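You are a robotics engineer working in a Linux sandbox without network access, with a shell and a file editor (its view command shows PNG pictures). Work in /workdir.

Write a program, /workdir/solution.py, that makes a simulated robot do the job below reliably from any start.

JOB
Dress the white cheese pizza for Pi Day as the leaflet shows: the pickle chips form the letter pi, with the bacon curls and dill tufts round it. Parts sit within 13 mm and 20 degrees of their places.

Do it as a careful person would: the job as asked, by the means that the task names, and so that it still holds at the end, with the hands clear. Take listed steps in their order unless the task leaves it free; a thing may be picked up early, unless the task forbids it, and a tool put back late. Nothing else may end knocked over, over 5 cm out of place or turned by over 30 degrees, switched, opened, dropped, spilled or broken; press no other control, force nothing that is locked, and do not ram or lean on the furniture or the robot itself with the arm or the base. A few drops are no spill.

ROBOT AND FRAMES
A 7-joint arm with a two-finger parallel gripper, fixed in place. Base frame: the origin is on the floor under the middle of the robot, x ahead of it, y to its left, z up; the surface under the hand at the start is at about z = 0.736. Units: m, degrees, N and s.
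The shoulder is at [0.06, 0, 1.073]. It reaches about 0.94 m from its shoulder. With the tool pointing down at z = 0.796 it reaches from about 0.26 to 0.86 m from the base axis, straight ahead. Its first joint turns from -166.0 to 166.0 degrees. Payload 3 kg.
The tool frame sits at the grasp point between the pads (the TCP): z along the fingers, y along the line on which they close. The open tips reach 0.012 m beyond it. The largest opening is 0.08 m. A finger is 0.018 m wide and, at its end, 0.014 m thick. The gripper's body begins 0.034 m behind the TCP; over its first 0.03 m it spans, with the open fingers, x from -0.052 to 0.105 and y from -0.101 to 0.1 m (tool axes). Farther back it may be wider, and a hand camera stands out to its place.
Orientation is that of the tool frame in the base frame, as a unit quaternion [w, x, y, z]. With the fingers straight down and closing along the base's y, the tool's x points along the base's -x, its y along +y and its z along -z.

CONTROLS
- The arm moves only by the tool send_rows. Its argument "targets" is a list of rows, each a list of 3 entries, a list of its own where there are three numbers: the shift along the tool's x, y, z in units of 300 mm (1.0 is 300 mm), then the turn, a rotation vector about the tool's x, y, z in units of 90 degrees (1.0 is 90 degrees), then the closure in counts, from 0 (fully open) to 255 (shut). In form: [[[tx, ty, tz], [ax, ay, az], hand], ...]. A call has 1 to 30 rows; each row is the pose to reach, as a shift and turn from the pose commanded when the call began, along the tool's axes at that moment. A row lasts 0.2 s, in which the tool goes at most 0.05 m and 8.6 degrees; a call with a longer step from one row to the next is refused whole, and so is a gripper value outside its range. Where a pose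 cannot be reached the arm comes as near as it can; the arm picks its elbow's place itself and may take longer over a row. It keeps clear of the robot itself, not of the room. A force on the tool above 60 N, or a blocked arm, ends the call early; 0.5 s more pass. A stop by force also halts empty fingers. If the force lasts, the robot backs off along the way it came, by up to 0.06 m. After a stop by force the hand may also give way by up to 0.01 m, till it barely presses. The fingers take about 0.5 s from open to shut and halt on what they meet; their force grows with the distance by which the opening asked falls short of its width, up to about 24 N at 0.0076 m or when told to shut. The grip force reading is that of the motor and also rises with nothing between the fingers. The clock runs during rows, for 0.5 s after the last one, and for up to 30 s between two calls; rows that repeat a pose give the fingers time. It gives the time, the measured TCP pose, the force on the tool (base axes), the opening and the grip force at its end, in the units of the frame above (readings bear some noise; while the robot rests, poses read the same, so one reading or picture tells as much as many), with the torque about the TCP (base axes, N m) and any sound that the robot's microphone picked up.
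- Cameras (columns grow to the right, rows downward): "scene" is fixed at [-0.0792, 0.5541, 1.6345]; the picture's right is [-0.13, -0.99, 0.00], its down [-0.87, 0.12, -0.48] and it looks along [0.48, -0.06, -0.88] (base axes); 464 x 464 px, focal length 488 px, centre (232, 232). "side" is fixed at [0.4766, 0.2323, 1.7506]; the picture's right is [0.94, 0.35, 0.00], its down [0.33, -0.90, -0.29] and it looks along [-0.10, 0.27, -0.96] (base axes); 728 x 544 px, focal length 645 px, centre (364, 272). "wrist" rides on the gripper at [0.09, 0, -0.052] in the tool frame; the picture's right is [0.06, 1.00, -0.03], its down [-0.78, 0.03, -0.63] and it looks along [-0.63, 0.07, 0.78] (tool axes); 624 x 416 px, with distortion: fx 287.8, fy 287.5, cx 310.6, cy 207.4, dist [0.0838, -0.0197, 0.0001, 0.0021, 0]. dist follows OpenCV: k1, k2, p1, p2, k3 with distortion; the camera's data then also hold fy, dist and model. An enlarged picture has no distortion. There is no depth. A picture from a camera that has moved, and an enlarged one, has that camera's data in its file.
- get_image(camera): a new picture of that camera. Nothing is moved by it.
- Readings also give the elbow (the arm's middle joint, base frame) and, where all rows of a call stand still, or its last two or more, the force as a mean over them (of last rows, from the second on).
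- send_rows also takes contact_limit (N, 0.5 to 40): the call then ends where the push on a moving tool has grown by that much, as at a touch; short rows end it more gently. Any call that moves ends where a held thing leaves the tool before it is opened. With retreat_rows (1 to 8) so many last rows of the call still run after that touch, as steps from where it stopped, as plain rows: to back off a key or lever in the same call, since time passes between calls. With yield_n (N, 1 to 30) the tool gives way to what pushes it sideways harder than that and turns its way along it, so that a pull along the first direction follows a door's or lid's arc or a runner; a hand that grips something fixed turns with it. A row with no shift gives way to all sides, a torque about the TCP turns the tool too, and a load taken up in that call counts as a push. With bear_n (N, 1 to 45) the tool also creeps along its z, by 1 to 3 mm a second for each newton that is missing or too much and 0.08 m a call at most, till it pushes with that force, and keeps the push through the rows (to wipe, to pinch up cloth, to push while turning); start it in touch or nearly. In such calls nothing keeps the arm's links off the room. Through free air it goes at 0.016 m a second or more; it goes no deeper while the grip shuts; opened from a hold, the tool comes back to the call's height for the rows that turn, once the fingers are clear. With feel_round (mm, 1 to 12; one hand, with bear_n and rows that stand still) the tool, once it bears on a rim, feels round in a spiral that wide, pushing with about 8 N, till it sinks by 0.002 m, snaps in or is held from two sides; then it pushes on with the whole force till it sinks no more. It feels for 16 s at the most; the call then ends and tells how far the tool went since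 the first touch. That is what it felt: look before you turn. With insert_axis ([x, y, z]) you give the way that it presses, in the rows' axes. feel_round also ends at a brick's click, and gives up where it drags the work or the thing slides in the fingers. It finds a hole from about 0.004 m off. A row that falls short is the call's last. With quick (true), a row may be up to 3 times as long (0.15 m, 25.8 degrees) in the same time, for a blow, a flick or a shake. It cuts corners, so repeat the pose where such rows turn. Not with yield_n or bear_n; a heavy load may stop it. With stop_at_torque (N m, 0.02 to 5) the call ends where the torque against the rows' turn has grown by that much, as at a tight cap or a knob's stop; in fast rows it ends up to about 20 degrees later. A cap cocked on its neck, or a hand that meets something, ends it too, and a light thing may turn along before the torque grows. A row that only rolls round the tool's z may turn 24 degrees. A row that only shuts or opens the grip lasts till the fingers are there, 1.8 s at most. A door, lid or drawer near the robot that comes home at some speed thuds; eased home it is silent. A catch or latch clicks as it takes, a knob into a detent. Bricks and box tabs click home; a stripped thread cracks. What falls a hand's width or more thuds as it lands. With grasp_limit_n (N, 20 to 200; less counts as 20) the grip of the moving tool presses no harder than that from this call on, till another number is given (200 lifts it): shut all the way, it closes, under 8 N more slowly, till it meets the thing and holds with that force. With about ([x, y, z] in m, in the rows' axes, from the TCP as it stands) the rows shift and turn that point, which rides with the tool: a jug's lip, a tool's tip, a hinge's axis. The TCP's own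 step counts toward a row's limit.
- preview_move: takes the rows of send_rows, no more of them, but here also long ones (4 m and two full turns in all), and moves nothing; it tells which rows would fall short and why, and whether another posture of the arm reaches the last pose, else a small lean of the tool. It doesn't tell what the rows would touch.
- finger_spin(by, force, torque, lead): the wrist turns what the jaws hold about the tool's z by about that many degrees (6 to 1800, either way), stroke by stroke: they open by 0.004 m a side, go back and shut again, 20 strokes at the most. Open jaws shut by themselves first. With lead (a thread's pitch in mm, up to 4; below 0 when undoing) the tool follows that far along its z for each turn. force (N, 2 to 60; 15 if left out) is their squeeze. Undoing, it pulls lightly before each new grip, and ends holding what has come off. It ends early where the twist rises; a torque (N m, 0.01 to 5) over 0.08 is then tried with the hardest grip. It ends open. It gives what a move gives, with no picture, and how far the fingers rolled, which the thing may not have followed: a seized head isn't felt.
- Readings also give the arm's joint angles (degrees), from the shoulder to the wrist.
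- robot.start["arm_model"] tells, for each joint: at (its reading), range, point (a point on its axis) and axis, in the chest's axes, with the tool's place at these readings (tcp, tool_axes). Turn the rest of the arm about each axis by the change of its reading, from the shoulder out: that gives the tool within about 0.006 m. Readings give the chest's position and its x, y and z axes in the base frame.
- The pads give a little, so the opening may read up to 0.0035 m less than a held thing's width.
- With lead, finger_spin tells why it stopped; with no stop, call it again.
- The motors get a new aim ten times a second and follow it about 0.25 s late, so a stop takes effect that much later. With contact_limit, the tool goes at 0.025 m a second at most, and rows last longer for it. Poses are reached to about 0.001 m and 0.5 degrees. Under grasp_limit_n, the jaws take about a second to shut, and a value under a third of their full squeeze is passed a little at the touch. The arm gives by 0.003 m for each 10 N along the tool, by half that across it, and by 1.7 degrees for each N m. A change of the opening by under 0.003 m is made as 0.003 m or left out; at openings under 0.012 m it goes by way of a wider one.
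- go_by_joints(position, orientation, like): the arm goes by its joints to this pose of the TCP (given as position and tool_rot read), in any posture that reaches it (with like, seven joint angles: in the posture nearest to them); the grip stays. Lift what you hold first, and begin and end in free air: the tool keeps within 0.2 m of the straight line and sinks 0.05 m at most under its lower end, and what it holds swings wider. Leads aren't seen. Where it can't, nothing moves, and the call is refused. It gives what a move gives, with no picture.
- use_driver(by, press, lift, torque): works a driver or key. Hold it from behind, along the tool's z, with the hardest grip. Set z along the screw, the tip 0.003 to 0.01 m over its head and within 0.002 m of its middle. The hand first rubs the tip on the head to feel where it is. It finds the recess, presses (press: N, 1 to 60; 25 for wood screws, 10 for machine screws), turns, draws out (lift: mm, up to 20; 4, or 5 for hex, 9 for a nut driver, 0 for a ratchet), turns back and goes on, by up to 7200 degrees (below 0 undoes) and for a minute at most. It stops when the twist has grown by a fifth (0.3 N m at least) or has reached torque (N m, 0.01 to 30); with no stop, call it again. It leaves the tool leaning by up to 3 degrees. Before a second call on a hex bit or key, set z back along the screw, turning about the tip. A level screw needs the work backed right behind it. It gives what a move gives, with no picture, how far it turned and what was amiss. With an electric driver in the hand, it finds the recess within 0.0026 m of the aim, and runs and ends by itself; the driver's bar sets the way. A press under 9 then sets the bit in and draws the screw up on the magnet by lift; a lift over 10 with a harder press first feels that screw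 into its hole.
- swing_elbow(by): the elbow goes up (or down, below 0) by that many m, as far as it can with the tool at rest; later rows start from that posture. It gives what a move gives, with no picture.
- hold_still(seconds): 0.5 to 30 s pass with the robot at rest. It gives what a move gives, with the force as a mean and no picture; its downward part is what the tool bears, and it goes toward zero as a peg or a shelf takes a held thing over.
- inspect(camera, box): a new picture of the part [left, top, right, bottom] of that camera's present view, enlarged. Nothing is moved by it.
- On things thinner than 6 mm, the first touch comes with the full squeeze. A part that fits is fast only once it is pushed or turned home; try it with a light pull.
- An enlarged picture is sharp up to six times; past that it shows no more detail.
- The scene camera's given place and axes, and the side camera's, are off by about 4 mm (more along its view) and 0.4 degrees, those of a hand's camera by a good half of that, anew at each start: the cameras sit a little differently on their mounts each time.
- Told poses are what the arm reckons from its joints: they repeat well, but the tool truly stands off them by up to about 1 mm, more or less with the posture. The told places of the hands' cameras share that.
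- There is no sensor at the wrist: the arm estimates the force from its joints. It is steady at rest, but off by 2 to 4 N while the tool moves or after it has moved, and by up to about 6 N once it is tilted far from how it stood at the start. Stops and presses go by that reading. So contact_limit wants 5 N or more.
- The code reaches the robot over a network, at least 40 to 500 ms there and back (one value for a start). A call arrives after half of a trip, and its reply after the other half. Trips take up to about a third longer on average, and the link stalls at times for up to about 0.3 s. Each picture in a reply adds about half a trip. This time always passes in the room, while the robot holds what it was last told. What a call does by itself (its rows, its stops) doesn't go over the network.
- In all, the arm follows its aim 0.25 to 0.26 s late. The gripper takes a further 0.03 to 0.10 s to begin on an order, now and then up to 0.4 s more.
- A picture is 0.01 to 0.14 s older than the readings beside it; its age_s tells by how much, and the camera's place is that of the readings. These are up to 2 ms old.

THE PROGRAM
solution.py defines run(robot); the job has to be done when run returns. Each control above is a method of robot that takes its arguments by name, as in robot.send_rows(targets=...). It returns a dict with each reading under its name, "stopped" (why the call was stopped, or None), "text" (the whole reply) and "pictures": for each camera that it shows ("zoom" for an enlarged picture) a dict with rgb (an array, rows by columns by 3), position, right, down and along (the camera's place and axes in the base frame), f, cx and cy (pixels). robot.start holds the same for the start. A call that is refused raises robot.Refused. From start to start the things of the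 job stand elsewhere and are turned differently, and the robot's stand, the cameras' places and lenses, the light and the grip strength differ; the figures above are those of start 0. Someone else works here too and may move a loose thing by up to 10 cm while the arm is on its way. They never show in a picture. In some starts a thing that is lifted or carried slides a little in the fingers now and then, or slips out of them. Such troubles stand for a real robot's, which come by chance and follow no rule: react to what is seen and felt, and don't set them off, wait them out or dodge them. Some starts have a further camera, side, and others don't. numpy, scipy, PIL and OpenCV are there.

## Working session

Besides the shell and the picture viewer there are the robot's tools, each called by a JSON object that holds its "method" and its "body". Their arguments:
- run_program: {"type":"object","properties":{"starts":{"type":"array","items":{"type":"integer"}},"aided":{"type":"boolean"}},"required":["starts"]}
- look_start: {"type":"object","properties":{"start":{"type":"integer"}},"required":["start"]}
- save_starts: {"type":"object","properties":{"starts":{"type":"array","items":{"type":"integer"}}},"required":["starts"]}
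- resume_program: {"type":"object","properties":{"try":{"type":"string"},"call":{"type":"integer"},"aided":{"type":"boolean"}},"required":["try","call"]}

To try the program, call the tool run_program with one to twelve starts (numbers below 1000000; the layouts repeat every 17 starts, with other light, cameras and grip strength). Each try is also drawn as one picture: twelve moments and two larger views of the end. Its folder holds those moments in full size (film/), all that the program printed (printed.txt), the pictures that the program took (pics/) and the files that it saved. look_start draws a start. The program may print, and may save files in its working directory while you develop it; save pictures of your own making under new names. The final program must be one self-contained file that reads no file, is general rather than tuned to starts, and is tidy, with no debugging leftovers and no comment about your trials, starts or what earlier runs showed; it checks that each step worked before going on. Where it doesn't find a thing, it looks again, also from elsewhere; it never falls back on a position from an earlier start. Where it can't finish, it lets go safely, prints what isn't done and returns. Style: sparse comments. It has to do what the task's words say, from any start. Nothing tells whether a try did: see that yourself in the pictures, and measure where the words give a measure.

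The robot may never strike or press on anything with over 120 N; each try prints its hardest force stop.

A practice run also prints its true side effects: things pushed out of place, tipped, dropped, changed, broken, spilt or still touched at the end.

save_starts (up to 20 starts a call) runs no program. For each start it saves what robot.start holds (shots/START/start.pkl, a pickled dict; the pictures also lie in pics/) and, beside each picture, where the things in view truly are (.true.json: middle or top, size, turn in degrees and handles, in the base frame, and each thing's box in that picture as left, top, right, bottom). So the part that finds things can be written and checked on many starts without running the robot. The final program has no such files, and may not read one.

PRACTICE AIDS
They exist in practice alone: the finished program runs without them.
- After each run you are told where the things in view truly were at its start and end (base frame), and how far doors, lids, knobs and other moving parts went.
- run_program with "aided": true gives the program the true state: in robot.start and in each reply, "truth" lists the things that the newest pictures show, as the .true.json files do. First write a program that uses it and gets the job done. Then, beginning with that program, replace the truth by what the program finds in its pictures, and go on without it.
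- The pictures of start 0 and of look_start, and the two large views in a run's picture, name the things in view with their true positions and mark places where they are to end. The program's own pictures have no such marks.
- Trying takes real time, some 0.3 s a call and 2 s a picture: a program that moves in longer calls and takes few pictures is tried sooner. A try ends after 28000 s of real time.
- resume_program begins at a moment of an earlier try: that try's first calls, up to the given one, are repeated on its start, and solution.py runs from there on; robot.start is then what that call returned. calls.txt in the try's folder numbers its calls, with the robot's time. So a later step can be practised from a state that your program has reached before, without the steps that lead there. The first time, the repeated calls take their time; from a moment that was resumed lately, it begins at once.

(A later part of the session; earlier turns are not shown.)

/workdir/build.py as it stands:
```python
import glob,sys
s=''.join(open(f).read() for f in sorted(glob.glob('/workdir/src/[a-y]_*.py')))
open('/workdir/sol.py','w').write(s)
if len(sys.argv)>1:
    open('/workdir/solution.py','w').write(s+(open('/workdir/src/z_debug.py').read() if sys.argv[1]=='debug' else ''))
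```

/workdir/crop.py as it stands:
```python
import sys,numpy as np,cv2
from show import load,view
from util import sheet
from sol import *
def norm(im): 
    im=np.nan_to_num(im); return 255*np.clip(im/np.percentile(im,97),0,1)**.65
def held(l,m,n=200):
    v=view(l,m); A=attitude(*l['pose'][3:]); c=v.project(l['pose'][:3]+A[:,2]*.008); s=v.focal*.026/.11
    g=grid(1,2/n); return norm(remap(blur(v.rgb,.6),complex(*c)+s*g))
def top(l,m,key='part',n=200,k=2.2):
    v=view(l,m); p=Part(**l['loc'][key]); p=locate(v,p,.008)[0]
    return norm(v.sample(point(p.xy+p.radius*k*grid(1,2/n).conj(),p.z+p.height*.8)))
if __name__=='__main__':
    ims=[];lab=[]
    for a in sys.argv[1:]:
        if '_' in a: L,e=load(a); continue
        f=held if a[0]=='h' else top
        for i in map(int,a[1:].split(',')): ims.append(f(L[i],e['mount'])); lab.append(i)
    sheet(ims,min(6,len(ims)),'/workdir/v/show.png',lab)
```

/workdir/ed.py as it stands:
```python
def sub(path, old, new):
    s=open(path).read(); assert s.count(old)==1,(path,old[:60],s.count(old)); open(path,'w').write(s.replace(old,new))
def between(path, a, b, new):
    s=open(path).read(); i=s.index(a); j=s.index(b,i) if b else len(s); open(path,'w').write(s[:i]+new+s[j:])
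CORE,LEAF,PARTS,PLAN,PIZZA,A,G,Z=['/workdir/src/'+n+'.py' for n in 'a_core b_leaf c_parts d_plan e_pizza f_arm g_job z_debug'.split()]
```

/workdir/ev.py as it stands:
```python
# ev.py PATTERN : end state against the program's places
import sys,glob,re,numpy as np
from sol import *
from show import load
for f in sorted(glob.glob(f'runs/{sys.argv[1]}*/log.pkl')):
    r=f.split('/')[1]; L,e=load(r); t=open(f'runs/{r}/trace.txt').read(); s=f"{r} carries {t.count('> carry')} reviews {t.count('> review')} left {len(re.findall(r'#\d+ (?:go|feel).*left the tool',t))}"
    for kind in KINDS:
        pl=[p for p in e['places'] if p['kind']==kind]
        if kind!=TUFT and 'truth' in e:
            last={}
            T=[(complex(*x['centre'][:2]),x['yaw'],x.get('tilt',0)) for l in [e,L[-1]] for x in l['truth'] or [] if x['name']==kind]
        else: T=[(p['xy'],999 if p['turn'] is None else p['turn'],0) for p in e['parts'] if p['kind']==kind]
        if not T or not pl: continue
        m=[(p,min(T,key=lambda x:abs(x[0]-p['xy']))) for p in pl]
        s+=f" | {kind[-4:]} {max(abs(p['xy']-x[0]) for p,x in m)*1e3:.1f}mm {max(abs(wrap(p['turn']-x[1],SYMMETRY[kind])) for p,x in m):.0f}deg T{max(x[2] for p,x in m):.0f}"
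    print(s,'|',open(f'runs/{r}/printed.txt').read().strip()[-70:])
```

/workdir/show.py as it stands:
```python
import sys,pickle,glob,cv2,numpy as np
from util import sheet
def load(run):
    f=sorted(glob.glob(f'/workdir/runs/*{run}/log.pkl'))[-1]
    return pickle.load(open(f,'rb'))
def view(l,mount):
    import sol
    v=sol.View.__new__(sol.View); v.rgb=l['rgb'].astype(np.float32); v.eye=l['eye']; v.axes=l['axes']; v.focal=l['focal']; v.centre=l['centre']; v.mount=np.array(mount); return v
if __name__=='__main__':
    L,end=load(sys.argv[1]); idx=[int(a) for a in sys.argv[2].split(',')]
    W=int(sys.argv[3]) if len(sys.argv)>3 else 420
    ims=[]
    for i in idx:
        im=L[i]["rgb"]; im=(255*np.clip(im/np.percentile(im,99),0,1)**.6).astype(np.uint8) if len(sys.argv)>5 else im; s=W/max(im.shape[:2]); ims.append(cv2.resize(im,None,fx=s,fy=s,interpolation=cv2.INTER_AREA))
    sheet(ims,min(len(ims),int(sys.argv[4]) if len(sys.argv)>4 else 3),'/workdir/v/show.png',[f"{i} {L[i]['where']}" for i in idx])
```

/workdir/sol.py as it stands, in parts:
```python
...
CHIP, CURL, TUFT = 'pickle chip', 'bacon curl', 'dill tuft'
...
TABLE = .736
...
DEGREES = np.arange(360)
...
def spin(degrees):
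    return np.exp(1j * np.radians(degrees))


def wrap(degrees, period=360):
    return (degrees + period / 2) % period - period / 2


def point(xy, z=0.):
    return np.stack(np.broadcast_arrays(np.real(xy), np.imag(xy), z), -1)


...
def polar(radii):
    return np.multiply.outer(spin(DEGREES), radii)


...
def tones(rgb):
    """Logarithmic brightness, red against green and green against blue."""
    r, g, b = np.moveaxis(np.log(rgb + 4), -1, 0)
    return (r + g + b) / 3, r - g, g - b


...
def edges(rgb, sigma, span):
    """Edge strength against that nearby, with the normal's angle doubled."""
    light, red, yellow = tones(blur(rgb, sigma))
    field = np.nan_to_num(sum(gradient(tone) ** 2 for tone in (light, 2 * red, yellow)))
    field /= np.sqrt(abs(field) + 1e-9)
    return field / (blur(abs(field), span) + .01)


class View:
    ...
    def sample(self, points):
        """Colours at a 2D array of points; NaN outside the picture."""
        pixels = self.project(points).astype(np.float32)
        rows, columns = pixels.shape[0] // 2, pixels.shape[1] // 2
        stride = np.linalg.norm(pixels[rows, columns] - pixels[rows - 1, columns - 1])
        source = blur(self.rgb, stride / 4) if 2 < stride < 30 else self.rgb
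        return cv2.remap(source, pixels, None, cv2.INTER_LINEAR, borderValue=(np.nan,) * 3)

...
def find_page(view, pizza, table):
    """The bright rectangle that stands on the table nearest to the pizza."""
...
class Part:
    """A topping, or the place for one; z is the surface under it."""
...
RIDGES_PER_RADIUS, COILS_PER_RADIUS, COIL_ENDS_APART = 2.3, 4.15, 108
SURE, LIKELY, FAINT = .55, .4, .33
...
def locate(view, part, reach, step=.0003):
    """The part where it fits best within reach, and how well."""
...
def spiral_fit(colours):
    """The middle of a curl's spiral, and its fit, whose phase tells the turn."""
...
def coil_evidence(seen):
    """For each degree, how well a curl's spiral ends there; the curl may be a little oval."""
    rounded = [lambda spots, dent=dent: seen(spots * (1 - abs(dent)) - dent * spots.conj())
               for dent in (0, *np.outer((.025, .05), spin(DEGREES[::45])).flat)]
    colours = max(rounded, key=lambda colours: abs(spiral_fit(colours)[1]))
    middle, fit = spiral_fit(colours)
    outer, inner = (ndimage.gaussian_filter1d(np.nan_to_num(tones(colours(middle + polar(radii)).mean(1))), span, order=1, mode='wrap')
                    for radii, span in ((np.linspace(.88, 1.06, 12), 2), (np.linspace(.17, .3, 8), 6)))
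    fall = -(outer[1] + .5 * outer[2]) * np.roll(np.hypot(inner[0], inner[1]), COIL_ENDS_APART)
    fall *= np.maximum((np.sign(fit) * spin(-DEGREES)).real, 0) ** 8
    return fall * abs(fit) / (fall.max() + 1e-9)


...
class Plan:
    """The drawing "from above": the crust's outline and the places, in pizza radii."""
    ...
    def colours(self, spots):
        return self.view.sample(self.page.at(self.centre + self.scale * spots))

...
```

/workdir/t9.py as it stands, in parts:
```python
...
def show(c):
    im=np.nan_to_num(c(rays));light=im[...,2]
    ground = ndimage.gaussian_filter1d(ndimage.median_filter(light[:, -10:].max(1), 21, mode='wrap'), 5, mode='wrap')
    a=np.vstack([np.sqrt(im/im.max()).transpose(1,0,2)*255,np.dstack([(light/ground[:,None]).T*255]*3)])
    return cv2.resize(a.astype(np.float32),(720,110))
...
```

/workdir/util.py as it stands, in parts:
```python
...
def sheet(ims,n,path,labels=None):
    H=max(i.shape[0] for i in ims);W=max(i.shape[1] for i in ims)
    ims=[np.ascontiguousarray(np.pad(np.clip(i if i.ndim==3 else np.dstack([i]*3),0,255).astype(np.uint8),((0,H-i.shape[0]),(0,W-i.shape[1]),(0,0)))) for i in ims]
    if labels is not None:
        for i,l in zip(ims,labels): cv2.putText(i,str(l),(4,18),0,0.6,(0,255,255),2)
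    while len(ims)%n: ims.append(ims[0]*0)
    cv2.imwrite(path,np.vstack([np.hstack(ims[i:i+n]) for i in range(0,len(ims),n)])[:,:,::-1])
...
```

```bash
cd /workdir && python - <<'E'
from crop import *
L,e=load('044_start60')
ims=[top(L[i],e['mount'],n=330,k=1.5) for i in (161,177,190,176)]
sheet(ims,4,'/workdir/v/show.png',[161,177,190,176])
for i in (161,177,190,176):
    p=L[i]['loc']['part']
    print(i,[ (t['yaw'],t.get('tilt'),t['centre']) for t in L[i]['truth'] if 'curl' in t['name'] and abs(complex(*t['centre'][:2])-p['xy'])<.01])
E
```

```text
161 [(-108.0, 0, [0.666, 0.409, 0.772])]
177 [(-108.0, 0, [0.666, 0.409, 0.772])]
190 [(-108.0, 0, [0.666, 0.409, 0.772])]
176 [(-107.0, 0, [0.552, 0.368, 0.772])]
```

View /workdir/v/show.png

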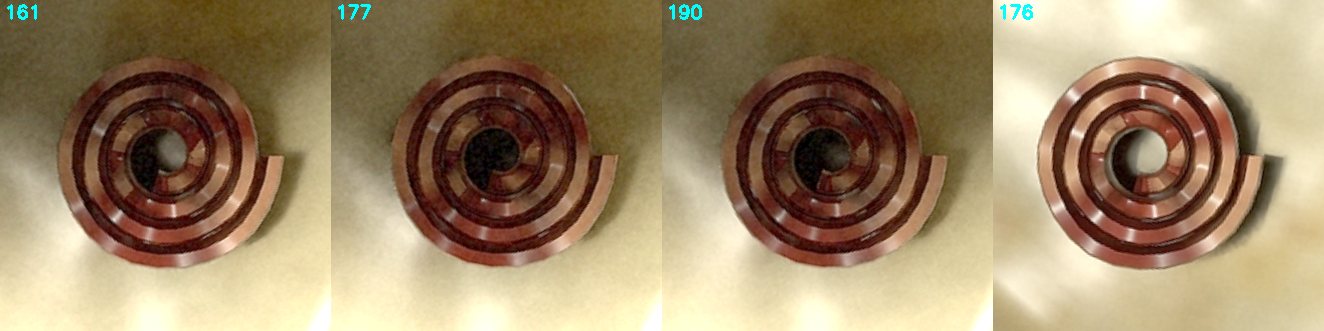

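```bash
cd /workdir && cat > t50.py <<'E'
import sys,glob,time,numpy as np,pickle
from sol import *
from show import load,view
from multiprocessing import Pool
def parts(seen,dents):
    rounded = [lambda spots, dent=dent: seen(spots * (1 - abs(dent)) - dent * spots.conj()) for dent in dents]
    k = int(np.argmax([abs(spiral_fit(c)[1]) for c in rounded])); colours=rounded[k]
    middle, fit = spiral_fit(colours)
    outer, inner = (ndimage.gaussian_filter1d(np.nan_to_num(tones(colours(middle + polar(radii)).mean(1))), span, order=1, mode='wrap')
                    for radii, span in ((np.linspace(.88, 1.06, 12), 2), (np.linspace(.17, .3, 8), 6)))
    return dict(dent=dents[k],fit=fit,middle=middle,outer=outer,inner=inner,pol=colours(middle+polar(np.linspace(0,1.3,66))).astype(np.float16))
def one(f):
    r=f.split('/')[1]; L,e=load(r); out=[]; n=0
    for i,l in enumerate(L):
        p=l['loc'].get('part')
        if l['where']!='examine' or p['kind']!=CURL or not l['truth']: continue
        n+=1
        if n>45: break
        part=Part(CURL,p['xy'],p['z'],p['radius']); v=view(l,e['mount']); s,fit=locate(v,part,.012)
        T=[t for t in l['truth'] if 'curl' in t['name'] and abs(complex(*t['centre'][:2])-s.xy)<.008]
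        if fit<LIKELY or not T: continue
        top=lambda q: v.sample(point(s.xy+part.radius*q,part.z+.9*part.height))
        out.append(dict(run=r,i=i,yaw=T[0]['yaw'],size=T[0].get('size'),radius=part.radius,**parts(top,(0,*np.outer((.025,.05),spin(DEGREES[::45])).flat))))
    return out
if __name__=='__main__':
    F=sorted(sum((glob.glob(f'runs/{a}*/log.pkl') for a in sys.argv[1:]),[]))
    R=sum(Pool(3).map(one,F),[]); pickle.dump(R,open('coil2.pkl','wb')); print(len(R))
E
python build.py; python t50.py 033 040 041 042 044 049 056
python - <<'E'
import pickle,numpy as np
from sol import *
R=pickle.load(open('/workdir/coil2.pkl','rb'))
runs=sorted({r['run'] for r in R})
for run in runs:
    Q=[r for r in R if r['run']==run]
    ph=np.array([wrap(np.angle(r['fit'],deg=True)-r['yaw']-110) for r in Q])
    o=np.array([wrap((-(r['outer'][1]+.5*r['outer'][2])).argmax()-r['yaw']-110) for r in Q])
    print(run,len(Q),'phase',np.percentile(ph,[0,50,100]).round(),'outer bad',(abs(o)>8).sum(),'dented',sum(abs(r['dent'])>0 for r in Q))
for r in R:
    if r['run']=='044_start60' and r['i'] in(161,177,190):
        a=(int(r['yaw'])+110+np.arange(-10,36,3))%360
        print(r['i'],np.angle(r['fit'],deg=True)); print((-(r['outer'][1]+.5*r['outer'][2])[a]*1000).round()); print((np.roll(np.hypot(r['inner'][0],r['inner'][1]),108)[a]*1000).round())
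E
```

```text
747
033_start34 22 phase [-7. -0.  4.] outer bad 0 dented 0
033_start35 45 phase [-3. 31. 39.] outer bad 1 dented 28
033_start37 33 phase [-2.  7.  9.] outer bad 1 dented 0
033_start38 9 phase [-2.  5.  7.] outer bad 2 dented 0
033_start39 12 phase [-12.  -9.  -0.] outer bad 0 dented 0
033_start40 45 phase [-9. -5. 56.] outer bad 2 dented 3
040_start35 9 phase [-1.  4.  5.] outer bad 2 dented 0
040_start40 9 phase [-10.  -5.  -3.] outer bad 0 dented 0
040_start41 12 phase [-10.  -5.  -1.] outer bad 0 dented 0
041_start42 9 phase [-1.  1.  2.] outer bad 2 dented 0
041_start43 42 phase [-4.  6.  7.] outer bad 18 dented 0
041_start44 9 phase [-28. -19. -15.] outer bad 1 dented 0
041_start45 9 phase [-9. -6. -2.] outer bad 0 dented 0
041_start46 15 phase [-18. -16. -12.] outer bad 7 dented 0
041_start47 9 phase [-11.  -8.  -4.] outer bad 0 dented 0
041_start48 45 phase [-21. -17.   5.] outer bad 21 dented 0
041_start49 10 phase [-14. -11.   1.] outer bad 2 dented 0
041_start50 14 phase [-3.  2.  5.] outer bad 0 dented 0
042_start10 45 phase [ 2.  6. 11.] outer bad 4 dented 0
042_start19 9 phase [-8. -4. -3.] outer bad 0 dented 0
042_start43 9 phase [-1. -1.  1.] outer bad 4 dented 0
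042_start47 9 phase [-8. -5. -2.] outer bad 0 dented 0
042_start48 12 phase [-9. -5. -1.] outer bad 0 dented 0
042_start9 9 phase [-17.  -8.  -6.] outer bad 5 dented 0
044_start10 9 phase [2. 5. 7.] outer bad 1 dented 0
044_start48 9 phase [-9. -5. -1.] outer bad 0 dented 0
044_start57 9 phase [-7.  1.  3.] outer bad 0 dented 0
044_start60 42 phase [-6.  4.  6.] outer bad 14 dented 0
044_start61 9 phase [2. 4. 6.] outer bad 2 dented 0
044_start64 45 phase [-6. -4. -2.] outer bad 1 dented 0
049_start60 9 phase [-4.  1.  4.] outer bad 2 dented 0
049_start64 9 phase [-17.  -5.  -2.] outer bad 1 dented 0
049_start65 9 phase [-26. -16. -11.] outer bad 2 dented 0
049_start66 9 phase [-1.  2. 10.] outer bad 0 dented 0
049_start67 44 phase [-172.  -16.   17.] outer bad 14 dented 25
056_start67 9 phase [-4. -1.  1.] outer bad 0 dented 0
056_start69 9 phase [-22.  -3.   5.] outer bad 0 dented 6
056_start70 12 phase [-14.  -8.  -3.] outer bad 0 dented 0
056_start71 9 phase [ 7. 10. 12.] outer bad 0 dented 0
056_start72 9 phase [1. 3. 5.] outer bad 3 dented 0
056_start73 45 phase [ 10.  43. 115.] outer bad 4 dented 42
161 3.419885318228911
[ -7.  -3.  -8.  -5.   7.  -3.   1.   4.  -7. -11.  -2.   6.  12.   7.
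  -4. -12.]
[41. 58. 68. 66. 55. 43. 35. 31. 28. 25. 27. 37. 46. 47. 39. 27.]
177 3.2625303972266595
[  1.  -4. -13. -10.   5.  -2.   7.   1. -11. -10.   7.   9.  10.   7.
  11.   6.]
[45. 49. 48. 42. 33. 24. 17. 14. 16. 25. 36. 44. 46. 44. 41. 36.]
190 3.841592738906603
[-3. -9. -8. -4.  2. -1.  4.  1. -4. -3.  6.  8. 18.  9. -1. -6.]
[52. 64. 63. 52. 40. 29. 19. 14. 12. 14. 27. 46. 59. 58. 47. 35.]
```

```bash
cd /workdir && python - <<'E'
import pickle,numpy as np,cv2
from sol import *
from util import sheet
R=pickle.load(open('/workdir/coil2.pkl','rb'))
Q=[r for r in R if r['run'] not in ('056_start73','049_start67','033_start35','033_start40')]
P=np.array([np.roll(np.nan_to_num(r['pol'].astype(np.float32)),180-int(r['yaw'])-110,0) for r in Q])
Lg=np.log(P+4); Lg-=Lg[:,:,15:40].mean((1,2,3),keepdims=True)
m=np.exp(Lg.mean(0)); m=255*(m/m.max())**.6
E=np.mean([abs(edges(p,.8,6)) for p in P],0); E=np.dstack([255*E/E.max()]*3)
ex=[255*np.clip(P[k]/np.percentile(P[k],97),0,1)**.6 for k in [i for i,r in enumerate(Q) if (r['run'],r['i'])==('044_start60',177)]+[100,300]]
ims=[cv2.resize(np.swapaxes(x,0,1)[::-1].astype(np.float32),None,fx=3,fy=3) for x in [m,E]+ex]
sheet(ims,1,'/workdir/v/show.png',list('abcde'))
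E
```

```text
(no output)
```

View /workdir/v/show.png

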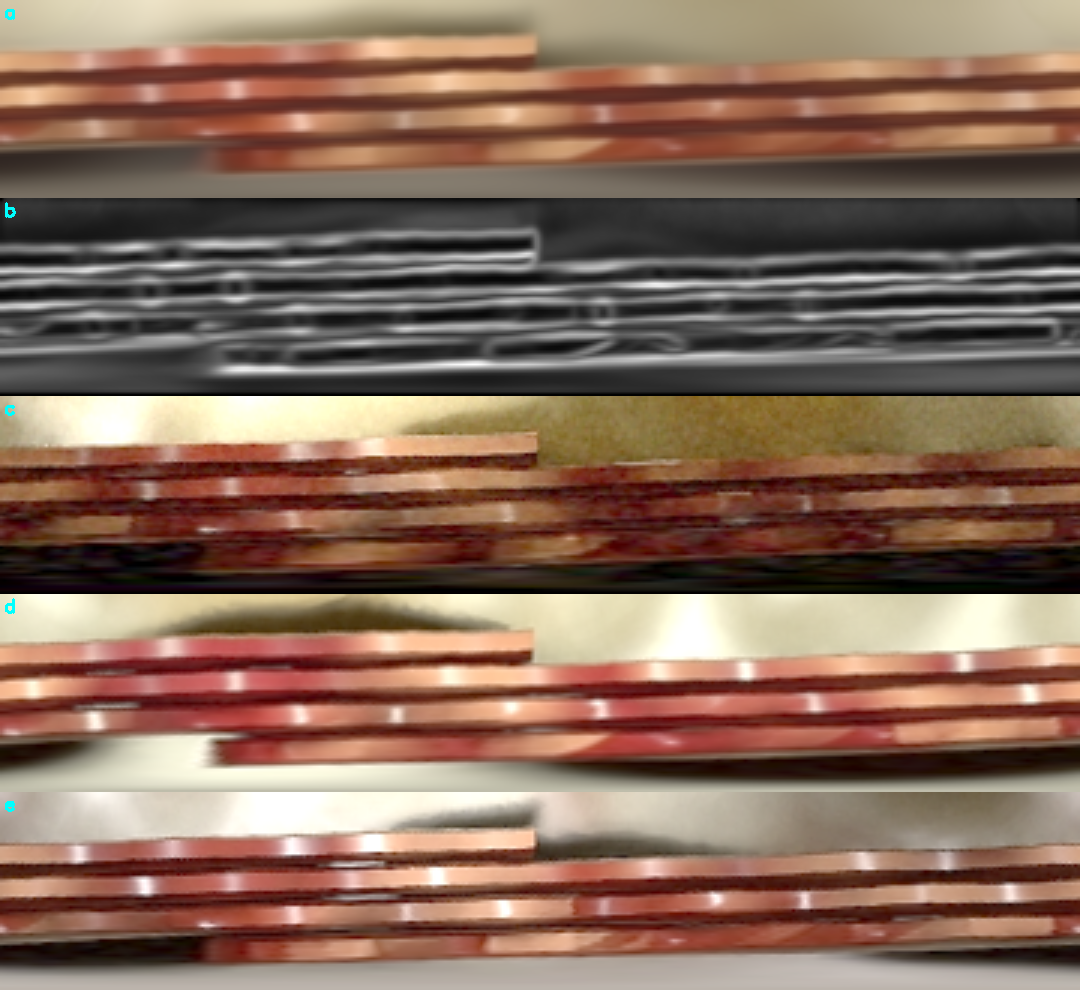

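```bash
cd /workdir && cat > t51.py <<'E'
import pickle,numpy as np,cv2
from sol import *
R=pickle.load(open('/workdir/coil2.pkl','rb'))
dent=np.array([r['run'] in ('056_start73','049_start67','033_start35','033_start40') for r in R])
rr=np.linspace(0,1.3,66)
def fall(x,span):
    k=wrap(DEGREES); ker=np.sign(k)*np.exp(-abs(k)/span); ker/=abs(ker).sum()/2
    return np.fft.irfft(np.fft.rfft(np.nan_to_num(x))*np.fft.rfft(ker),360)
def band(t,a,b): return t[:,(rr>=a-1e-6)&(rr<=b+1e-6)].mean(1)
C={}
for r in R:
    l,red,y=tones(r['pol'].astype(np.float32))
    ph=np.maximum((np.sign(r['fit'])*spin(-DEGREES)).real,0)
    f={}
    for s in (4,10,20):
        a=f[f'red{s}']=fall(band(red,.88,1.06),s)
        b=f[f'groove{s}']=fall(band(l,.98,1.04)-band(l,.88,.92),s)
        c=f[f'inner{s}']=-np.roll(fall(band(red,.2,.3),s),108)
        f[f'sum{s}']=2*a+b
        f[f'sum3_{s}']=2*a+b+c
        f[f'sum{s}ph']=(2*a+b)*ph
        f[f'redin{s}']=a+.5*c
        f[f'red{s}ph']=a*ph
        f[f'sum3b_{s}']=a+.25*b+.5*c
    for k,v in f.items():
        err=wrap(DEGREES-r['yaw']-109); C.setdefault(k,[]).append((err[v.argmax()],v[abs(err)<=4].max()/max(v[abs(err)>12].max(),1e-6),v.max()))
for k,v in C.items():
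    v=np.array(v); print(f'{k:10}',*(f"| bad {(abs(v[m,0])>6).sum():3} err {np.percentile(v[m,0],[0,1,50,99,100]).round()} lead {np.percentile(v[m,1],[0,1,50]).round(2)} min {v[m,2].min():.2f}" for m in (~dent,dent)))
E
python t51.py
```

```text
red4       | bad  57 err [-88. -87.  -1.   2.   2.] lead [0.64 0.77 1.8 ] min 0.15 | bad  29 err [-161. -158.   -1.  172.  178.] lead [0.25 0.34 1.93] min 0.11
groove4    | bad  94 err [-155. -129.   -1.  169.  173.] lead [0.07 0.17 1.94] min 0.37 | bad  87 err [-179. -179.   -2.  178.  179.] lead [-0.39 -0.25  1.11] min 0.47
inner4     | bad  87 err [-20. -11.   0.   5.  16.] lead [-0.04  0.32  2.49] min 0.30 | bad  42 err [-72. -40.  -1. 125. 150.] lead [-0.16 -0.12  2.55] min 0.29
sum4       | bad  24 err [-128.  -87.   -1.    1.    6.] lead [0.6  0.76 2.15] min 0.85 | bad  67 err [-180. -177.   -1.  179.  179.] lead [-0.12 -0.02  1.64] min 0.63
sum3_4     | bad   8 err [-87. -86.  -1.   2.   7.] lead [0.72 0.96 2.88] min 0.89 | bad  27 err [-180. -178.   -1.  178.  179.] lead [-0.08  0.03  2.52] min 0.63
sum4ph     | bad   1 err [-3. -3. -1.  2. 10.] lead [0.96 1.44 6.88] min 0.55 | bad  43 err [-179. -177.   -1.  178.  179.] lead [0.   0.   4.33] min 0.02
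redin4     | bad   9 err [-88. -86.   0.   2.   4.] lead [0.72 0.98 3.17] min 0.30 | bad  21 err [-159. -158.   -1.    4.  153.] lead [0.01 0.05 3.68] min 0.15
red4ph     | bad   1 err [-51.  -2.  -1.   2.   2.] lead [0.8  1.83 4.55] min 0.12 | bad  42 err [-167. -161.   -1.  145.  162.] lead [0.   0.   4.67] min 0.00
sum3b_4    | bad   7 err [-87. -86.  -1.   1.   3.] lead [0.87 0.96 3.23] min 0.36 | bad  22 err [-180. -180.   -1.  177.  179.] lead [0.01 0.05 3.22] min 0.24
red10      | bad  39 err [-89. -87.  -1.   2.  18.] lead [0.69 0.81 1.76] min 0.18 | bad  29 err [-161. -157.   -1.  178.  179.] lead [0.19 0.29 1.82] min 0.11
groove10   | bad 114 err [-128.   -3.   -1.  169.  175.] lead [-0.03  0.17  1.81] min 0.45 | bad  88 err [-180. -179.   -1.  177.  178.] lead [-0.8  -0.69  1.07] min 0.45
inner10    | bad  85 err [-67. -11.  -1.   5.  15.] lead [0.06 0.5  2.21] min 0.41 | bad  43 err [-73. -39.  -1.   4. 133.] lead [-0.2  -0.14  2.27] min 0.36
sum10      | bad  16 err [-88. -87.  -1.  22.  48.] lead [0.58 0.81 2.33] min 0.79 | bad  69 err [-180. -178.   -1.  177.  179.] lead [-0.4  -0.3   1.73] min 0.75
sum3_10    | bad   5 err [-88.  -3.  -1.   1.   7.] lead [0.7  1.25 2.77] min 0.83 | bad  34 err [-180. -179.   -1.  177.  179.] lead [-0.04 -0.    2.36] min 0.69
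sum10ph    | bad   6 err [-3. -2. -1.  7. 31.] lead [0.83 1.05 2.62] min 0.55 | bad  48 err [-180. -177.   -1.  178.  179.] lead [0.   0.   2.06] min 0.01
redin10    | bad   8 err [-88.  -7.   0.   1.   4.] lead [0.71 1.11 2.84] min 0.35 | bad  21 err [-159. -156.   -1.    4.  154.] lead [0.02 0.14 3.04] min 0.21
red10ph    | bad   1 err [-3. -2. -1.  2. 10.] lead [0.98 1.52 3.24] min 0.16 | bad  43 err [-180. -163.   -1.  145.  160.] lead [0.   0.   2.97] min 0.00
sum3b_10   | bad   1 err [-88.  -3.  -1.   1.   3.] lead [0.93 1.33 2.92] min 0.35 | bad  22 err [-179. -177.   -1.  178.  179.] lead [0.   0.06 2.91] min 0.29
red20      | bad  15 err [-89. -87.  -1.   2.  18.] lead [0.8  0.88 1.72] min 0.22 | bad  26 err [-180. -165.   -1.  175.  179.] lead [0.12 0.22 1.76] min 0.11
groove20   | bad 159 err [ -3.  -3.   0. 168. 170.] lead [0.06 0.17 1.42] min 0.52 | bad 104 err [-180. -178.   -1.  178.  178.] lead [-1.16 -0.97  0.92] min 0.45
inner20    | bad 101 err [-65. -12.  -1.   5.   7.] lead [0.11 0.61 1.58] min 0.35 | bad  45 err [-74. -39.  -1.   4. 133.] lead [-0.35  0.01  1.7 ] min 0.42
sum20      | bad  44 err [-3. -2.  0. 46. 49.] lead [0.59 0.71 1.59] min 0.76 | bad  74 err [-180. -177.   -1.  177.  178.] lead [-0.72 -0.59  1.27] min 0.71
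sum3_20    | bad   6 err [-3. -2. -1.  4. 53.] lead [0.72 1.13 1.78] min 0.85 | bad  43 err [-180. -177.   -1.  177.  178.] lead [0.06 0.12 1.64] min 0.63
sum20ph    | bad  42 err [-3. -2.  0. 30. 45.] lead [0.63 0.81 1.64] min 0.66 | bad  58 err [-179. -177.    0.  159.  179.] lead [-4.43 -1.12  1.36] min 0.00
redin20    | bad  19 err [-88.  -9.  -1.   1.   4.] lead [0.77 1.04 1.81] min 0.36 | bad  21 err [-159.  -37.   -1.    2.   10.] lead [0.17 0.22 1.78] min 0.27
red20ph    | bad   3 err [-3. -2. -1.  2. 17.] lead [0.96 1.41 1.87] min 0.18 | bad  43 err [-169. -161.   -1.  139.  159.] lead [0.   0.   1.65] min 0.00
sum3b_20   | bad   0 err [-3. -2. -1.  1.  3.] lead [1.16 1.29 1.88] min 0.32 | bad  22 err [-176. -158.   -1.   44.  178.] lead [0.13 0.17 1.89] min 0.31
```

```bash
cd /workdir && python - <<'E'
s=open('t51.py').read()
a=s.index("        f[f'sum{s}']"); b=s.index("    for k,v in f.items()")
s=s[:a]+'''        h=(1+(np.sign(r['fit'])*spin(-DEGREES)).real)/2
        for nm,x in (('abc',a+.25*b+.5*c),('ac',a+.5*c),('a c',a+c)):
            f[f'{nm}{s}ph']=x*ph; f[f'{nm}{s}h']=x*h
    f={k:v for k,v in f.items() if k[0]=='a'}
'''+s[b:]
exec(s)
E
```

```text
abc4ph     | bad   0 err [-6. -3. -1.  1.  2.] lead [1.82 2.33 8.78] min 0.32 | bad  43 err [-180. -179.   -1.  177.  179.] lead [0.   0.   9.24] min 0.10
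abc4h      | bad   0 err [-6. -3. -1.  1.  2.] lead [1.62 1.93 6.1 ] min 0.32 | bad  26 err [-180. -179.   -1.  177.  179.] lead [0.   0.   6.35] min 0.14
ac4ph      | bad   1 err [-7. -3.  0.  2.  4.] lead [1.25 1.54 6.87] min 0.29 | bad  43 err [-180. -180.   -1.  172.  178.] lead [0.  0.  6.8] min 0.07
ac4h       | bad   2 err [-7. -3.  0.  2.  4.] lead [1.05 1.49 4.63] min 0.29 | bad  24 err [-180. -180.   -1.  172.  177.] lead [0.   0.01 4.9 ] min 0.09
a c4ph     | bad  41 err [-12. -10.   0.   4.   6.] lead [0.59 0.94 7.61] min 0.42 | bad  43 err [-180. -179.    0.  172.  177.] lead [0.   0.   5.77] min 0.10
a c4h      | bad  40 err [-12. -10.   0.   4.   6.] lead [0.6  0.91 6.02] min 0.42 | bad  24 err [-180. -179.    0.  158.  179.] lead [-0.03  0.    4.71] min 0.14
abc10ph    | bad   0 err [-3. -2. -1.  1.  3.] lead [1.51 1.72 3.17] min 0.33 | bad  43 err [-180. -179.    0.  177.  179.] lead [0.  0.  3.3] min 0.10
abc10h     | bad   0 err [-3. -3. -1.  1.  3.] lead [1.47 1.71 3.13] min 0.33 | bad  28 err [-180. -179.    0.  177.  178.] lead [0.   0.   3.22] min 0.18
ac10ph     | bad   8 err [-12.  -7.   0.   1.   4.] lead [0.94 1.2  3.09] min 0.34 | bad  43 err [-180. -180.    0.  176.  179.] lead [0.  0.  3.2] min 0.10
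ac10h      | bad   8 err [-12.  -7.   0.   1.   4.] lead [0.96 1.17 3.06] min 0.34 | bad  24 err [-180. -164.    0.  179.  179.] lead [0.01 0.01 2.98] min 0.15
a c10ph    | bad  42 err [-13. -10.   0.   4.   5.] lead [0.52 0.87 2.8 ] min 0.46 | bad  43 err [-180. -180.    0.  177.  179.] lead [0.   0.   2.65] min 0.07
a c10h     | bad  43 err [-13. -10.   0.   4.   5.] lead [0.53 0.86 2.77] min 0.46 | bad  25 err [-180. -157.    0.  128.  176.] lead [-0.03 -0.    2.57] min 0.15
abc20ph    | bad   0 err [-3. -2. -1.  1.  3.] lead [1.24 1.32 1.92] min 0.32 | bad  43 err [-180. -178.    0.  177.  179.] lead [0.   0.   1.97] min 0.08
abc20h     | bad   0 err [-3. -2. -1.  1.  3.] lead [1.26 1.29 1.9 ] min 0.32 | bad  30 err [-180. -180.    0.  176.  178.] lead [0.   0.01 1.94] min 0.16
ac20ph     | bad  16 err [-12.  -9.  -1.   1.   4.] lead [0.84 1.07 1.86] min 0.34 | bad  43 err [-180. -180.    0.  179.  179.] lead [0.   0.   1.93] min 0.08
ac20h      | bad  18 err [-12.  -9.  -1.   1.   4.] lead [0.86 1.06 1.84] min 0.35 | bad  24 err [-180. -159.   -1.  137.  173.] lead [0.01 0.03 1.87] min 0.12
a c20ph    | bad  51 err [-16. -11.  -1.   3.   4.] lead [0.63 0.89 1.77] min 0.45 | bad  45 err [-180. -164.    0.  172.  178.] lead [0.   0.   1.78] min 0.01
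a c20h     | bad  49 err [-60. -11.  -1.   3.   5.] lead [0.64 0.87 1.74] min 0.45 | bad  27 err [-55. -46.  -1.  35. 129.] lead [0.01 0.03 1.82] min 0.12
```

```bash
cd /workdir && python - <<'E'
from ed import *
s=open(PARTS).read()
a=s.index("    outer, inner = (ndimage"); b=s.index("    return fall * abs(fit)")
s=s[:a]+'''    core, groove, ridge = (np.nan_to_num(tones(colours(middle + polar(np.linspace(*radii, 6))))).mean(2)
                           for radii in ((.2, .3), (.88, .92), (.98, 1.04)))
    strip = ridge[1] + groove[1] + (ridge[0] - groove[0]) / 2 - np.roll(core[1], COIL_ENDS_APART)
    nearby = np.arange(-30, 31)
    fall = ndimage.convolve1d(strip, np.sign(nearby) * np.exp(-abs(nearby) / 7), mode='wrap')
    fall *= 1 + (np.sign(fit) * spin(-DEGREES)).real
'''+s[b:]
open(PARTS,'w').write(s)
E
python build.py; python t49.py 033 040 041 042 044 049 056
cat > t52.py <<'E'
import glob,sys
from sol import *
from show import load,view
from multiprocessing import Pool
def one(f):
    r=f.split('/')[1]; L,e=load(r)
    idx=[i for i,l in enumerate(L) if l['where']=='read_leaflet'][-2:]
    a,b=(view(L[i],np.zeros(6)) for i in idx)
    page=find_page(a,e['pizza']['xy'],TABLE)
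    try: return int(Plan(b,page).notch)
    except Exception as x: return None
print(Pool(3).map(one,sorted(sum((glob.glob(f'runs/{a}*/log.pkl') for a in sys.argv[1:]),[]))))
E
python t52.py 033 040 041 042 044 049 056
```

```text
747 179 108.96159166312367
old round accepted 568 of 568 err pct [ 1.  2.  4. 27.] >8: 2 unaccepted>8 0 mirror max 0.49
old dent accepted 84 of 179 err pct [ 1.  1.  7. 30.] >8: 1 unaccepted>8 86 mirror max 0.49
[('60', 177, 25, 0.68), ('60', 190, 27, 0.69), ('73', 115, 30, 0.58)]
new round accepted 568 of 568 err pct [1. 2. 3. 5.] >8: 0 unaccepted>8 0 mirror max 0.51
new dent accepted 152 of 179 err pct [  1.   2. 129. 130.] >8: 4 unaccepted>8 22 mirror max 0.53
[('73', 118, 126, 0.66), ('73', 119, 128, 0.67), ('73', 142, 129, 0.66), ('73', 144, 130, 0.68)]
[108, 109, 109, 108, 108, 109, 109, 109, 108, 108, 107, 108, 108, 107, 107, 109, 108, 108, 109, 108, 108, 108, 108, 108, 109, 108, 109, 109, 108, 108, 109, 108, 107, 109, 109, 108, 109, 108, 107, 109, 108, 109]
```

```bash
cd /workdir && python build.py debug && df -h . | tail -1 && du -sh runs
```

```text
/dev/vda        252G   16G   66G  20% /
14G	runs
```

{"method": "run_program", "body": {"starts": [73,82,83,84,85,86], "aided": true}}

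```text
start 73: the program ran to its end; ended at 648 s after 451 calls; force stops 0; side effects: none; picture: runs/063_start73/film.png
truly, at the start (base frame, m): pickle chip middle [0.27, 0.586, 0.745], turned -28.0 degrees; pickle chip middle [0.215, 0.619, 0.745], turned -75.0 degrees; pickle chip middle [0.164, 0.652, 0.745], turned 164.0 degrees; pickle chip middle [0.116, 0.687, 0.745], turned -129.0 degrees; pickle chip middle [0.304, 0.64, 0.745], turned 110.0 degrees; pickle chip middle [0.252, 0.671, 0.745], turned -36.0 degrees; pickle chip middle [0.199, 0.704, 0.745], turned -13.0 degrees; pickle chip middle [0.148, 0.742, 0.745], turned 170.0 degrees; pickle chip middle [0.339, 0.692, 0.745], turned -131.0 degrees; pickle chip middle [0.288, 0.725, 0.745], turned 153.0 degrees; pickle chip middle [0.234, 0.756, 0.745], turned -32.0 degrees; pickle chip middle [0.182, 0.792, 0.745], turned -96.0 degrees; pickle chip middle [0.373, 0.742, 0.745], turned -160.0 degrees; bacon curl middle [0.665, 0.337, 0.747], turned -137.0 degrees; bacon curl middle [0.716, 0.375, 0.747], turned 151.0 degrees; bacon curl middle [0.785, 0.418, 0.747], turned -129.0 degrees
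truly, at the end (base frame, m): pickle chip middle [0.422, 0.582, 0.765], turned -14.0 degrees; pickle chip middle [0.451, 0.604, 0.765], turned -13.0 degrees; pickle chip middle [0.545, 0.463, 0.765], turned 162.0 degrees; pickle chip middle [0.574, 0.568, 0.765], turned 166.0 degrees; pickle chip middle [0.519, 0.481, 0.765], turned 166.0 degrees; pickle chip middle [0.511, 0.583, 0.765], turned -15.0 degrees; pickle chip middle [0.543, 0.576, 0.765], turned -15.0 degrees; pickle chip middle [0.479, 0.593, 0.765], turned 166.0 degrees; pickle chip middle [0.449, 0.501, 0.765], turned 166.0 degrees; pickle chip middle [0.464, 0.53, 0.765], turned 166.0 degrees; pickle chip middle [0.523, 0.514, 0.765], turned -14.0 degrees; pickle chip middle [0.475, 0.562, 0.765], turned 165.0 degrees; pickle chip middle [0.531, 0.545, 0.765], turned 166.0 degrees; bacon curl middle [0.574, 0.497, 0.767], turned -19.0 degrees; bacon curl middle [0.42, 0.523, 0.767], turned -15.0 degrees; bacon curl middle [0.523, 0.623, 0.767], turned -11.0 degrees
The pizza is dressed.

start 82: the program ran to its end; ended at 641 s after 401 calls; force stops 0; side effects: none; picture: runs/063_start82/film.png
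truly, at the start (base frame, m): pickle chip middle [0.257, 0.559, 0.746], turned -33.0 degrees; pickle chip middle [0.209, 0.594, 0.746], turned -81.0 degrees; pickle chip middle [0.165, 0.629, 0.746], turned 159.0 degrees; pickle chip middle [0.124, 0.665, 0.746], turned -134.0 degrees; pickle chip middle [0.293, 0.606, 0.746], turned 105.0 degrees; pickle chip middle [0.248, 0.639, 0.746], turned -41.0 degrees; pickle chip middle [0.202, 0.674, 0.746], turned -19.0 degrees; pickle chip middle [0.158, 0.713, 0.746], turned 165.0 degrees; pickle chip middle [0.33, 0.65, 0.746], turned -137.0 degrees; pickle chip middle [0.286, 0.685, 0.746], turned 148.0 degrees; pickle chip middle [0.238, 0.719, 0.746], turned -37.0 degrees; pickle chip middle [0.193, 0.756, 0.746], turned -102.0 degrees; pickle chip middle [0.365, 0.694, 0.746], turned -165.0 degrees; bacon curl middle [0.679, 0.333, 0.747], turned 24.0 degrees; bacon curl middle [0.714, 0.401, 0.747], turned 95.0 degrees; bacon curl middle [0.799, 0.419, 0.747], turned 108.0 degrees
truly, at the end (base frame, m): pickle chip middle [0.459, 0.595, 0.765], turned -51.0 degrees; pickle chip middle [0.492, 0.595, 0.765], turned -50.0 degrees; pickle chip middle [0.483, 0.44, 0.765], turned 127.0 degrees; pickle chip middle [0.433, 0.522, 0.765], turned 130.0 degrees; pickle chip middle [0.475, 0.469, 0.765], turned 130.0 degrees; pickle chip middle [0.461, 0.534, 0.765], turned -52.0 degrees; pickle chip middle [0.506, 0.571, 0.765], turned -51.0 degrees; pickle chip middle [0.562, 0.501, 0.765], turned 129.0 degrees; pickle chip middle [0.542, 0.524, 0.765], turned 129.0 degrees; pickle chip middle [0.524, 0.548, 0.765], turned 130.0 degrees; pickle chip middle [0.485, 0.551, 0.765], turned -52.0 degrees; pickle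 chip middle [0.518, 0.509, 0.765], turned -51.0 degrees; pickle chip middle [0.494, 0.49, 0.765], turned 130.0 degrees; bacon curl middle [0.526, 0.453, 0.767], turned -53.0 degrees; bacon curl middle [0.555, 0.57, 0.767], turned -53.0 degrees; bacon curl middle [0.422, 0.556, 0.767], turned -51.0 degrees
The pizza is dressed.

start 83: the program ran to its end; ended at 598 s after 414 calls; force stops 0; side effects: none; picture: runs/063_start83/film.png
truly, at the start (base frame, m): pickle chip middle [0.266, 0.567, 0.747], turned -45.0 degrees; pickle chip middle [0.224, 0.613, 0.747], turned -93.0 degrees; pickle chip middle [0.187, 0.659, 0.747], turned 147.0 degrees; pickle chip middle [0.153, 0.705, 0.747], turned -146.0 degrees; pickle chip middle [0.313, 0.607, 0.747], turned 92.0 degrees; pickle chip middle [0.274, 0.651, 0.747], turned -53.0 degrees; pickle chip middle [0.235, 0.697, 0.747], turned -31.0 degrees; pickle chip middle [0.199, 0.747, 0.747], turned 152.0 degrees; pickle chip middle [0.36, 0.644, 0.747], turned -149.0 degrees; pickle chip middle [0.323, 0.69, 0.747], turned 136.0 degrees; pickle chip middle [0.282, 0.735, 0.747], turned -50.0 degrees; pickle chip middle [0.244, 0.783, 0.747], turned -114.0 degrees; pickle chip middle [0.406, 0.681, 0.747], turned -177.0 degrees; bacon curl middle [0.665, 0.292, 0.748], turned -70.0 degrees; bacon curl middle [0.717, 0.298, 0.748], turned -42.0 degrees; bacon curl middle [0.798, 0.329, 0.748], turned -75.0 degrees
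truly, at the end (base frame, m): pickle chip middle [0.465, 0.483, 0.766], turned -3.0 degrees; pickle chip middle [0.486, 0.503, 0.766], turned 177.0 degrees; pickle chip middle [0.565, 0.408, 0.766], turned 178.0 degrees; pickle chip middle [0.574, 0.497, 0.766], turned 176.0 degrees; pickle chip middle [0.595, 0.397, 0.766], turned 175.0 degrees; pickle chip middle [0.516, 0.501, 0.766], turned -3.0 degrees; pickle chip middle [0.545, 0.499, 0.766], turned -3.0 degrees; pickle chip middle [0.502, 0.414, 0.766], turned 177.0 degrees; pickle chip middle [0.603, 0.495, 0.766], turned 177.0 degrees; pickle chip middle [0.512, 0.443, 0.766], turned 177.0 degrees; pickle chip middle [0.516, 0.471, 0.766], turned -3.0 degrees; pickle chip middle [0.566, 0.438, 0.766], turned 178.0 degrees; pickle chip middle [0.569, 0.467, 0.766], turned 177.0 degrees; bacon curl middle [0.618, 0.435, 0.768], turned -4.0 degrees; bacon curl middle [0.473, 0.429, 0.768], turned -3.0 degrees; bacon curl middle [0.547, 0.535, 0.768], turned -6.0 degrees
The pizza is dressed.

start 84: the program ran to its end; ended at 739 s after 386 calls; force stops 0; side effects: none; picture: runs/063_start84/film.png
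truly, at the start (base frame, m): pickle chip middle [0.238, 0.563, 0.745], turned -24.0 degrees; pickle chip middle [0.189, 0.588, 0.745], turned -72.0 degrees; pickle chip middle [0.144, 0.614, 0.745], turned 168.0 degrees; pickle chip middle [0.101, 0.641, 0.745], turned -126.0 degrees; pickle chip middle [0.264, 0.61, 0.745], turned 113.0 degrees; pickle chip middle [0.219, 0.634, 0.745], turned -32.0 degrees; pickle chip middle [0.172, 0.66, 0.745], turned -10.0 degrees; pickle chip middle [0.126, 0.69, 0.745], turned 173.0 degrees; pickle chip middle [0.292, 0.656, 0.745], turned -128.0 degrees; pickle chip middle [0.246, 0.682, 0.745], turned 157.0 degrees; pickle chip middle [0.198, 0.706, 0.745], turned -29.0 degrees; pickle chip middle [0.152, 0.734, 0.745], turned -93.0 degrees; pickle chip middle [0.318, 0.701, 0.745], turned -156.0 degrees; bacon curl middle [0.622, 0.307, 0.748], turned 3.0 degrees; bacon curl middle [0.659, 0.348, 0.748], turned -53.0 degrees; bacon curl middle [0.731, 0.418, 0.748], turned 8.0 degrees
truly, at the end (base frame, m): pickle chip middle [0.42, 0.54, 0.766], turned -6.0 degrees; pickle chip middle [0.446, 0.564, 0.766], turned -4.0 degrees; pickle chip middle [0.556, 0.44, 0.766], turned 168.0 degrees; pickle chip middle [0.528, 0.455, 0.766], turned 174.0 degrees; pickle chip middle [0.474, 0.557, 0.766], turned 171.0 degrees; pickle chip middle [0.538, 0.55, 0.766], turned -6.0 degrees; pickle chip middle [0.57, 0.545, 0.766], turned -6.0 degrees; pickle chip middle [0.508, 0.553, 0.766], turned 174.0 degrees; pickle chip middle [0.468, 0.494, 0.766], turned 175.0 degrees; pickle chip middle [0.457, 0.464, 0.766], turned 174.0 degrees; pickle chip middle [0.531, 0.518, 0.766], turned -6.0 degrees; pickle chip middle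 [0.474, 0.527, 0.766], turned 174.0 degrees; pickle chip middle [0.528, 0.486, 0.766], turned 176.0 degrees; bacon curl middle [0.579, 0.477, 0.769], turned -7.0 degrees; bacon curl middle [0.427, 0.482, 0.769], turned -6.0 degrees; bacon curl middle [0.511, 0.591, 0.769], turned -5.0 degrees
The pizza is dressed.

start 85: the program ran to its end; ended at 569 s after 386 calls; force stops 0; side effects: none; picture: runs/063_start85/film.png
truly, at the start (base frame, m): pickle chip middle [0.251, 0.586, 0.749], turned -31.0 degrees; pickle chip middle [0.205, 0.617, 0.749], turned -79.0 degrees; pickle chip middle [0.163, 0.648, 0.749], turned 161.0 degrees; pickle chip middle [0.123, 0.68, 0.749], turned -132.0 degrees; pickle chip middle [0.283, 0.631, 0.749], turned 107.0 degrees; pickle chip middle [0.24, 0.66, 0.749], turned -39.0 degrees; pickle chip middle [0.196, 0.691, 0.749], turned -17.0 degrees; pickle chip middle [0.154, 0.726, 0.749], turned 167.0 degrees; pickle chip middle [0.316, 0.673, 0.749], turned -135.0 degrees; pickle chip middle [0.273, 0.705, 0.749], turned 150.0 degrees; pickle chip middle [0.228, 0.734, 0.749], turned -35.0 degrees; pickle chip middle [0.185, 0.767, 0.749], turned -100.0 degrees; pickle chip middle [0.347, 0.715, 0.749], turned -163.0 degrees; bacon curl middle [0.656, 0.318, 0.751], turned -23.0 degrees; bacon curl middle [0.644, 0.358, 0.751], turned 22.0 degrees; bacon curl middle [0.692, 0.418, 0.751], turned 179.0 degrees
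truly, at the end (base frame, m): pickle chip middle [0.434, 0.596, 0.769], turned -35.0 degrees; pickle chip middle [0.467, 0.601, 0.769], turned -31.0 degrees; pickle chip middle [0.502, 0.447, 0.769], turned 143.0 degrees; pickle chip middle [0.539, 0.549, 0.769], turned 145.0 degrees; pickle chip middle [0.485, 0.473, 0.769], turned 146.0 degrees; pickle chip middle [0.513, 0.566, 0.769], turned -35.0 degrees; pickle chip middle [0.564, 0.531, 0.769], turned -35.0 degrees; pickle chip middle [0.452, 0.534, 0.769], turned 146.0 degrees; pickle chip middle [0.491, 0.584, 0.769], turned -35.0 degrees; pickle chip middle [0.429, 0.514, 0.769], turned 145.0 degrees; pickle chip middle [0.472, 0.558, 0.769], turned -34.0 degrees; pickle chip middle [0.5, 0.501, 0.769], turned 145.0 degrees; pickle chip middle [0.518, 0.526, 0.769], turned 146.0 degrees; bacon curl middle [0.542, 0.469, 0.771], turned -36.0 degrees; bacon curl middle [0.412, 0.546, 0.771], turned -35.0 degrees; bacon curl middle [0.538, 0.597, 0.771], turned -36.0 degrees
The pizza is dressed.

start 86: the program ran to its end; ended at 653 s after 433 calls; force stops 0; side effects: none; picture: runs/063_start86/film.png
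truly, at the start (base frame, m): pickle chip middle [0.249, 0.598, 0.759], turned -31.0 degrees; pickle chip middle [0.204, 0.628, 0.759], turned -78.0 degrees; pickle chip middle [0.161, 0.659, 0.759], turned 161.0 degrees; pickle chip middle [0.122, 0.691, 0.759], turned -132.0 degrees; pickle chip middle [0.281, 0.643, 0.759], turned 107.0 degrees; pickle chip middle [0.238, 0.671, 0.759], turned -39.0 degrees; pickle chip middle [0.194, 0.702, 0.759], turned -16.0 degrees; pickle chip middle [0.152, 0.737, 0.759], turned 167.0 degrees; pickle chip middle [0.313, 0.685, 0.759], turned -135.0 degrees; pickle chip middle [0.271, 0.716, 0.759], turned 150.0 degrees; pickle chip middle [0.226, 0.745, 0.759], turned -35.0 degrees; pickle chip middle [0.183, 0.778, 0.759], turned -99.0 degrees; pickle chip middle [0.344, 0.727, 0.759], turned -163.0 degrees; bacon curl middle [0.595, 0.25, 0.762], turned -27.0 degrees; bacon curl middle [0.635, 0.25, 0.762], turned -61.0 degrees; bacon curl middle [0.705, 0.317, 0.762], turned 167.0 degrees
truly, at the end (base frame, m): pickle chip middle [0.491, 0.585, 0.779], turned -95.0 degrees; pickle chip middle [0.515, 0.561, 0.779], turned -94.0 degrees; pickle chip middle [0.396, 0.454, 0.779], turned 81.0 degrees; pickle chip middle [0.419, 0.549, 0.779], turned -96.0 degrees; pickle chip middle [0.411, 0.487, 0.779], turned 86.0 degrees; pickle chip middle [0.448, 0.539, 0.779], turned -96.0 degrees; pickle chip middle [0.505, 0.504, 0.779], turned -94.0 degrees; pickle chip middle [0.498, 0.443, 0.779], turned 86.0 degrees; pickle chip middle [0.502, 0.472, 0.779], turned -96.0 degrees; pickle chip middle [0.509, 0.533, 0.779], turned 86.0 degrees; pickle chip middle [0.472, 0.478, 0.779], turned -96.0 degrees; pickle chip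 middle [0.443, 0.482, 0.779], turned -94.0 degrees; pickle chip middle [0.478, 0.534, 0.779], turned -95.0 degrees; bacon curl middle [0.434, 0.432, 0.781], turned -98.0 degrees; bacon curl middle [0.542, 0.498, 0.781], turned -96.0 degrees; bacon curl middle [0.435, 0.578, 0.781], turned -98.0 degrees
The pizza is dressed.
```

```bash
cd /workdir && python ev.py 063; ls runs/063_start84 runs/063_start84/film
```

```text
063_start73 carries 23 reviews 3 left 1 | chip 5.7mm 3deg T0 | curl 1.1mm 4deg T0 | tuft 5.3mm 2deg T0 | The pizza is dressed.
063_start82 carries 20 reviews 3 left 0 | chip 4.9mm 2deg T0 | curl 4.8mm 1deg T0 | tuft 4.1mm 4deg T0 | The pizza is dressed.
063_start83 carries 21 reviews 3 left 0 | chip 4.2mm 2deg T0 | curl 3.4mm 2deg T0 | tuft 4.7mm 4deg T0 | The pizza is dressed.
063_start84 carries 19 reviews 3 left 0 | chip 5.3mm 5deg T0 | curl 1.6mm 2deg T0 | tuft 3.0mm 6deg T0 | The pizza is dressed.
063_start85 carries 19 reviews 3 left 0 | chip 4.7mm 6deg T0 | curl 2.9mm 2deg T0 | tuft 4.8mm 3deg T0 | The pizza is dressed.
063_start86 carries 20 reviews 4 left 1 | chip 5.0mm 3deg T0 | curl 1.5mm 2deg T0 | tuft 5.5mm 1deg T0 | The pizza is dressed.
runs/063_start84:
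calls.txt
film
film.png
log.pkl
pics
printed.txt
solution.py
trace.txt

runs/063_start84/film:
00_0s.png
01_27s.png
02_73s.png
03_102s.png
04_131s.png
05_188s.png
06_241s.png
07_336s.png
08_417s.png
09_514s.png
10_715s.png
11_739s.png
```

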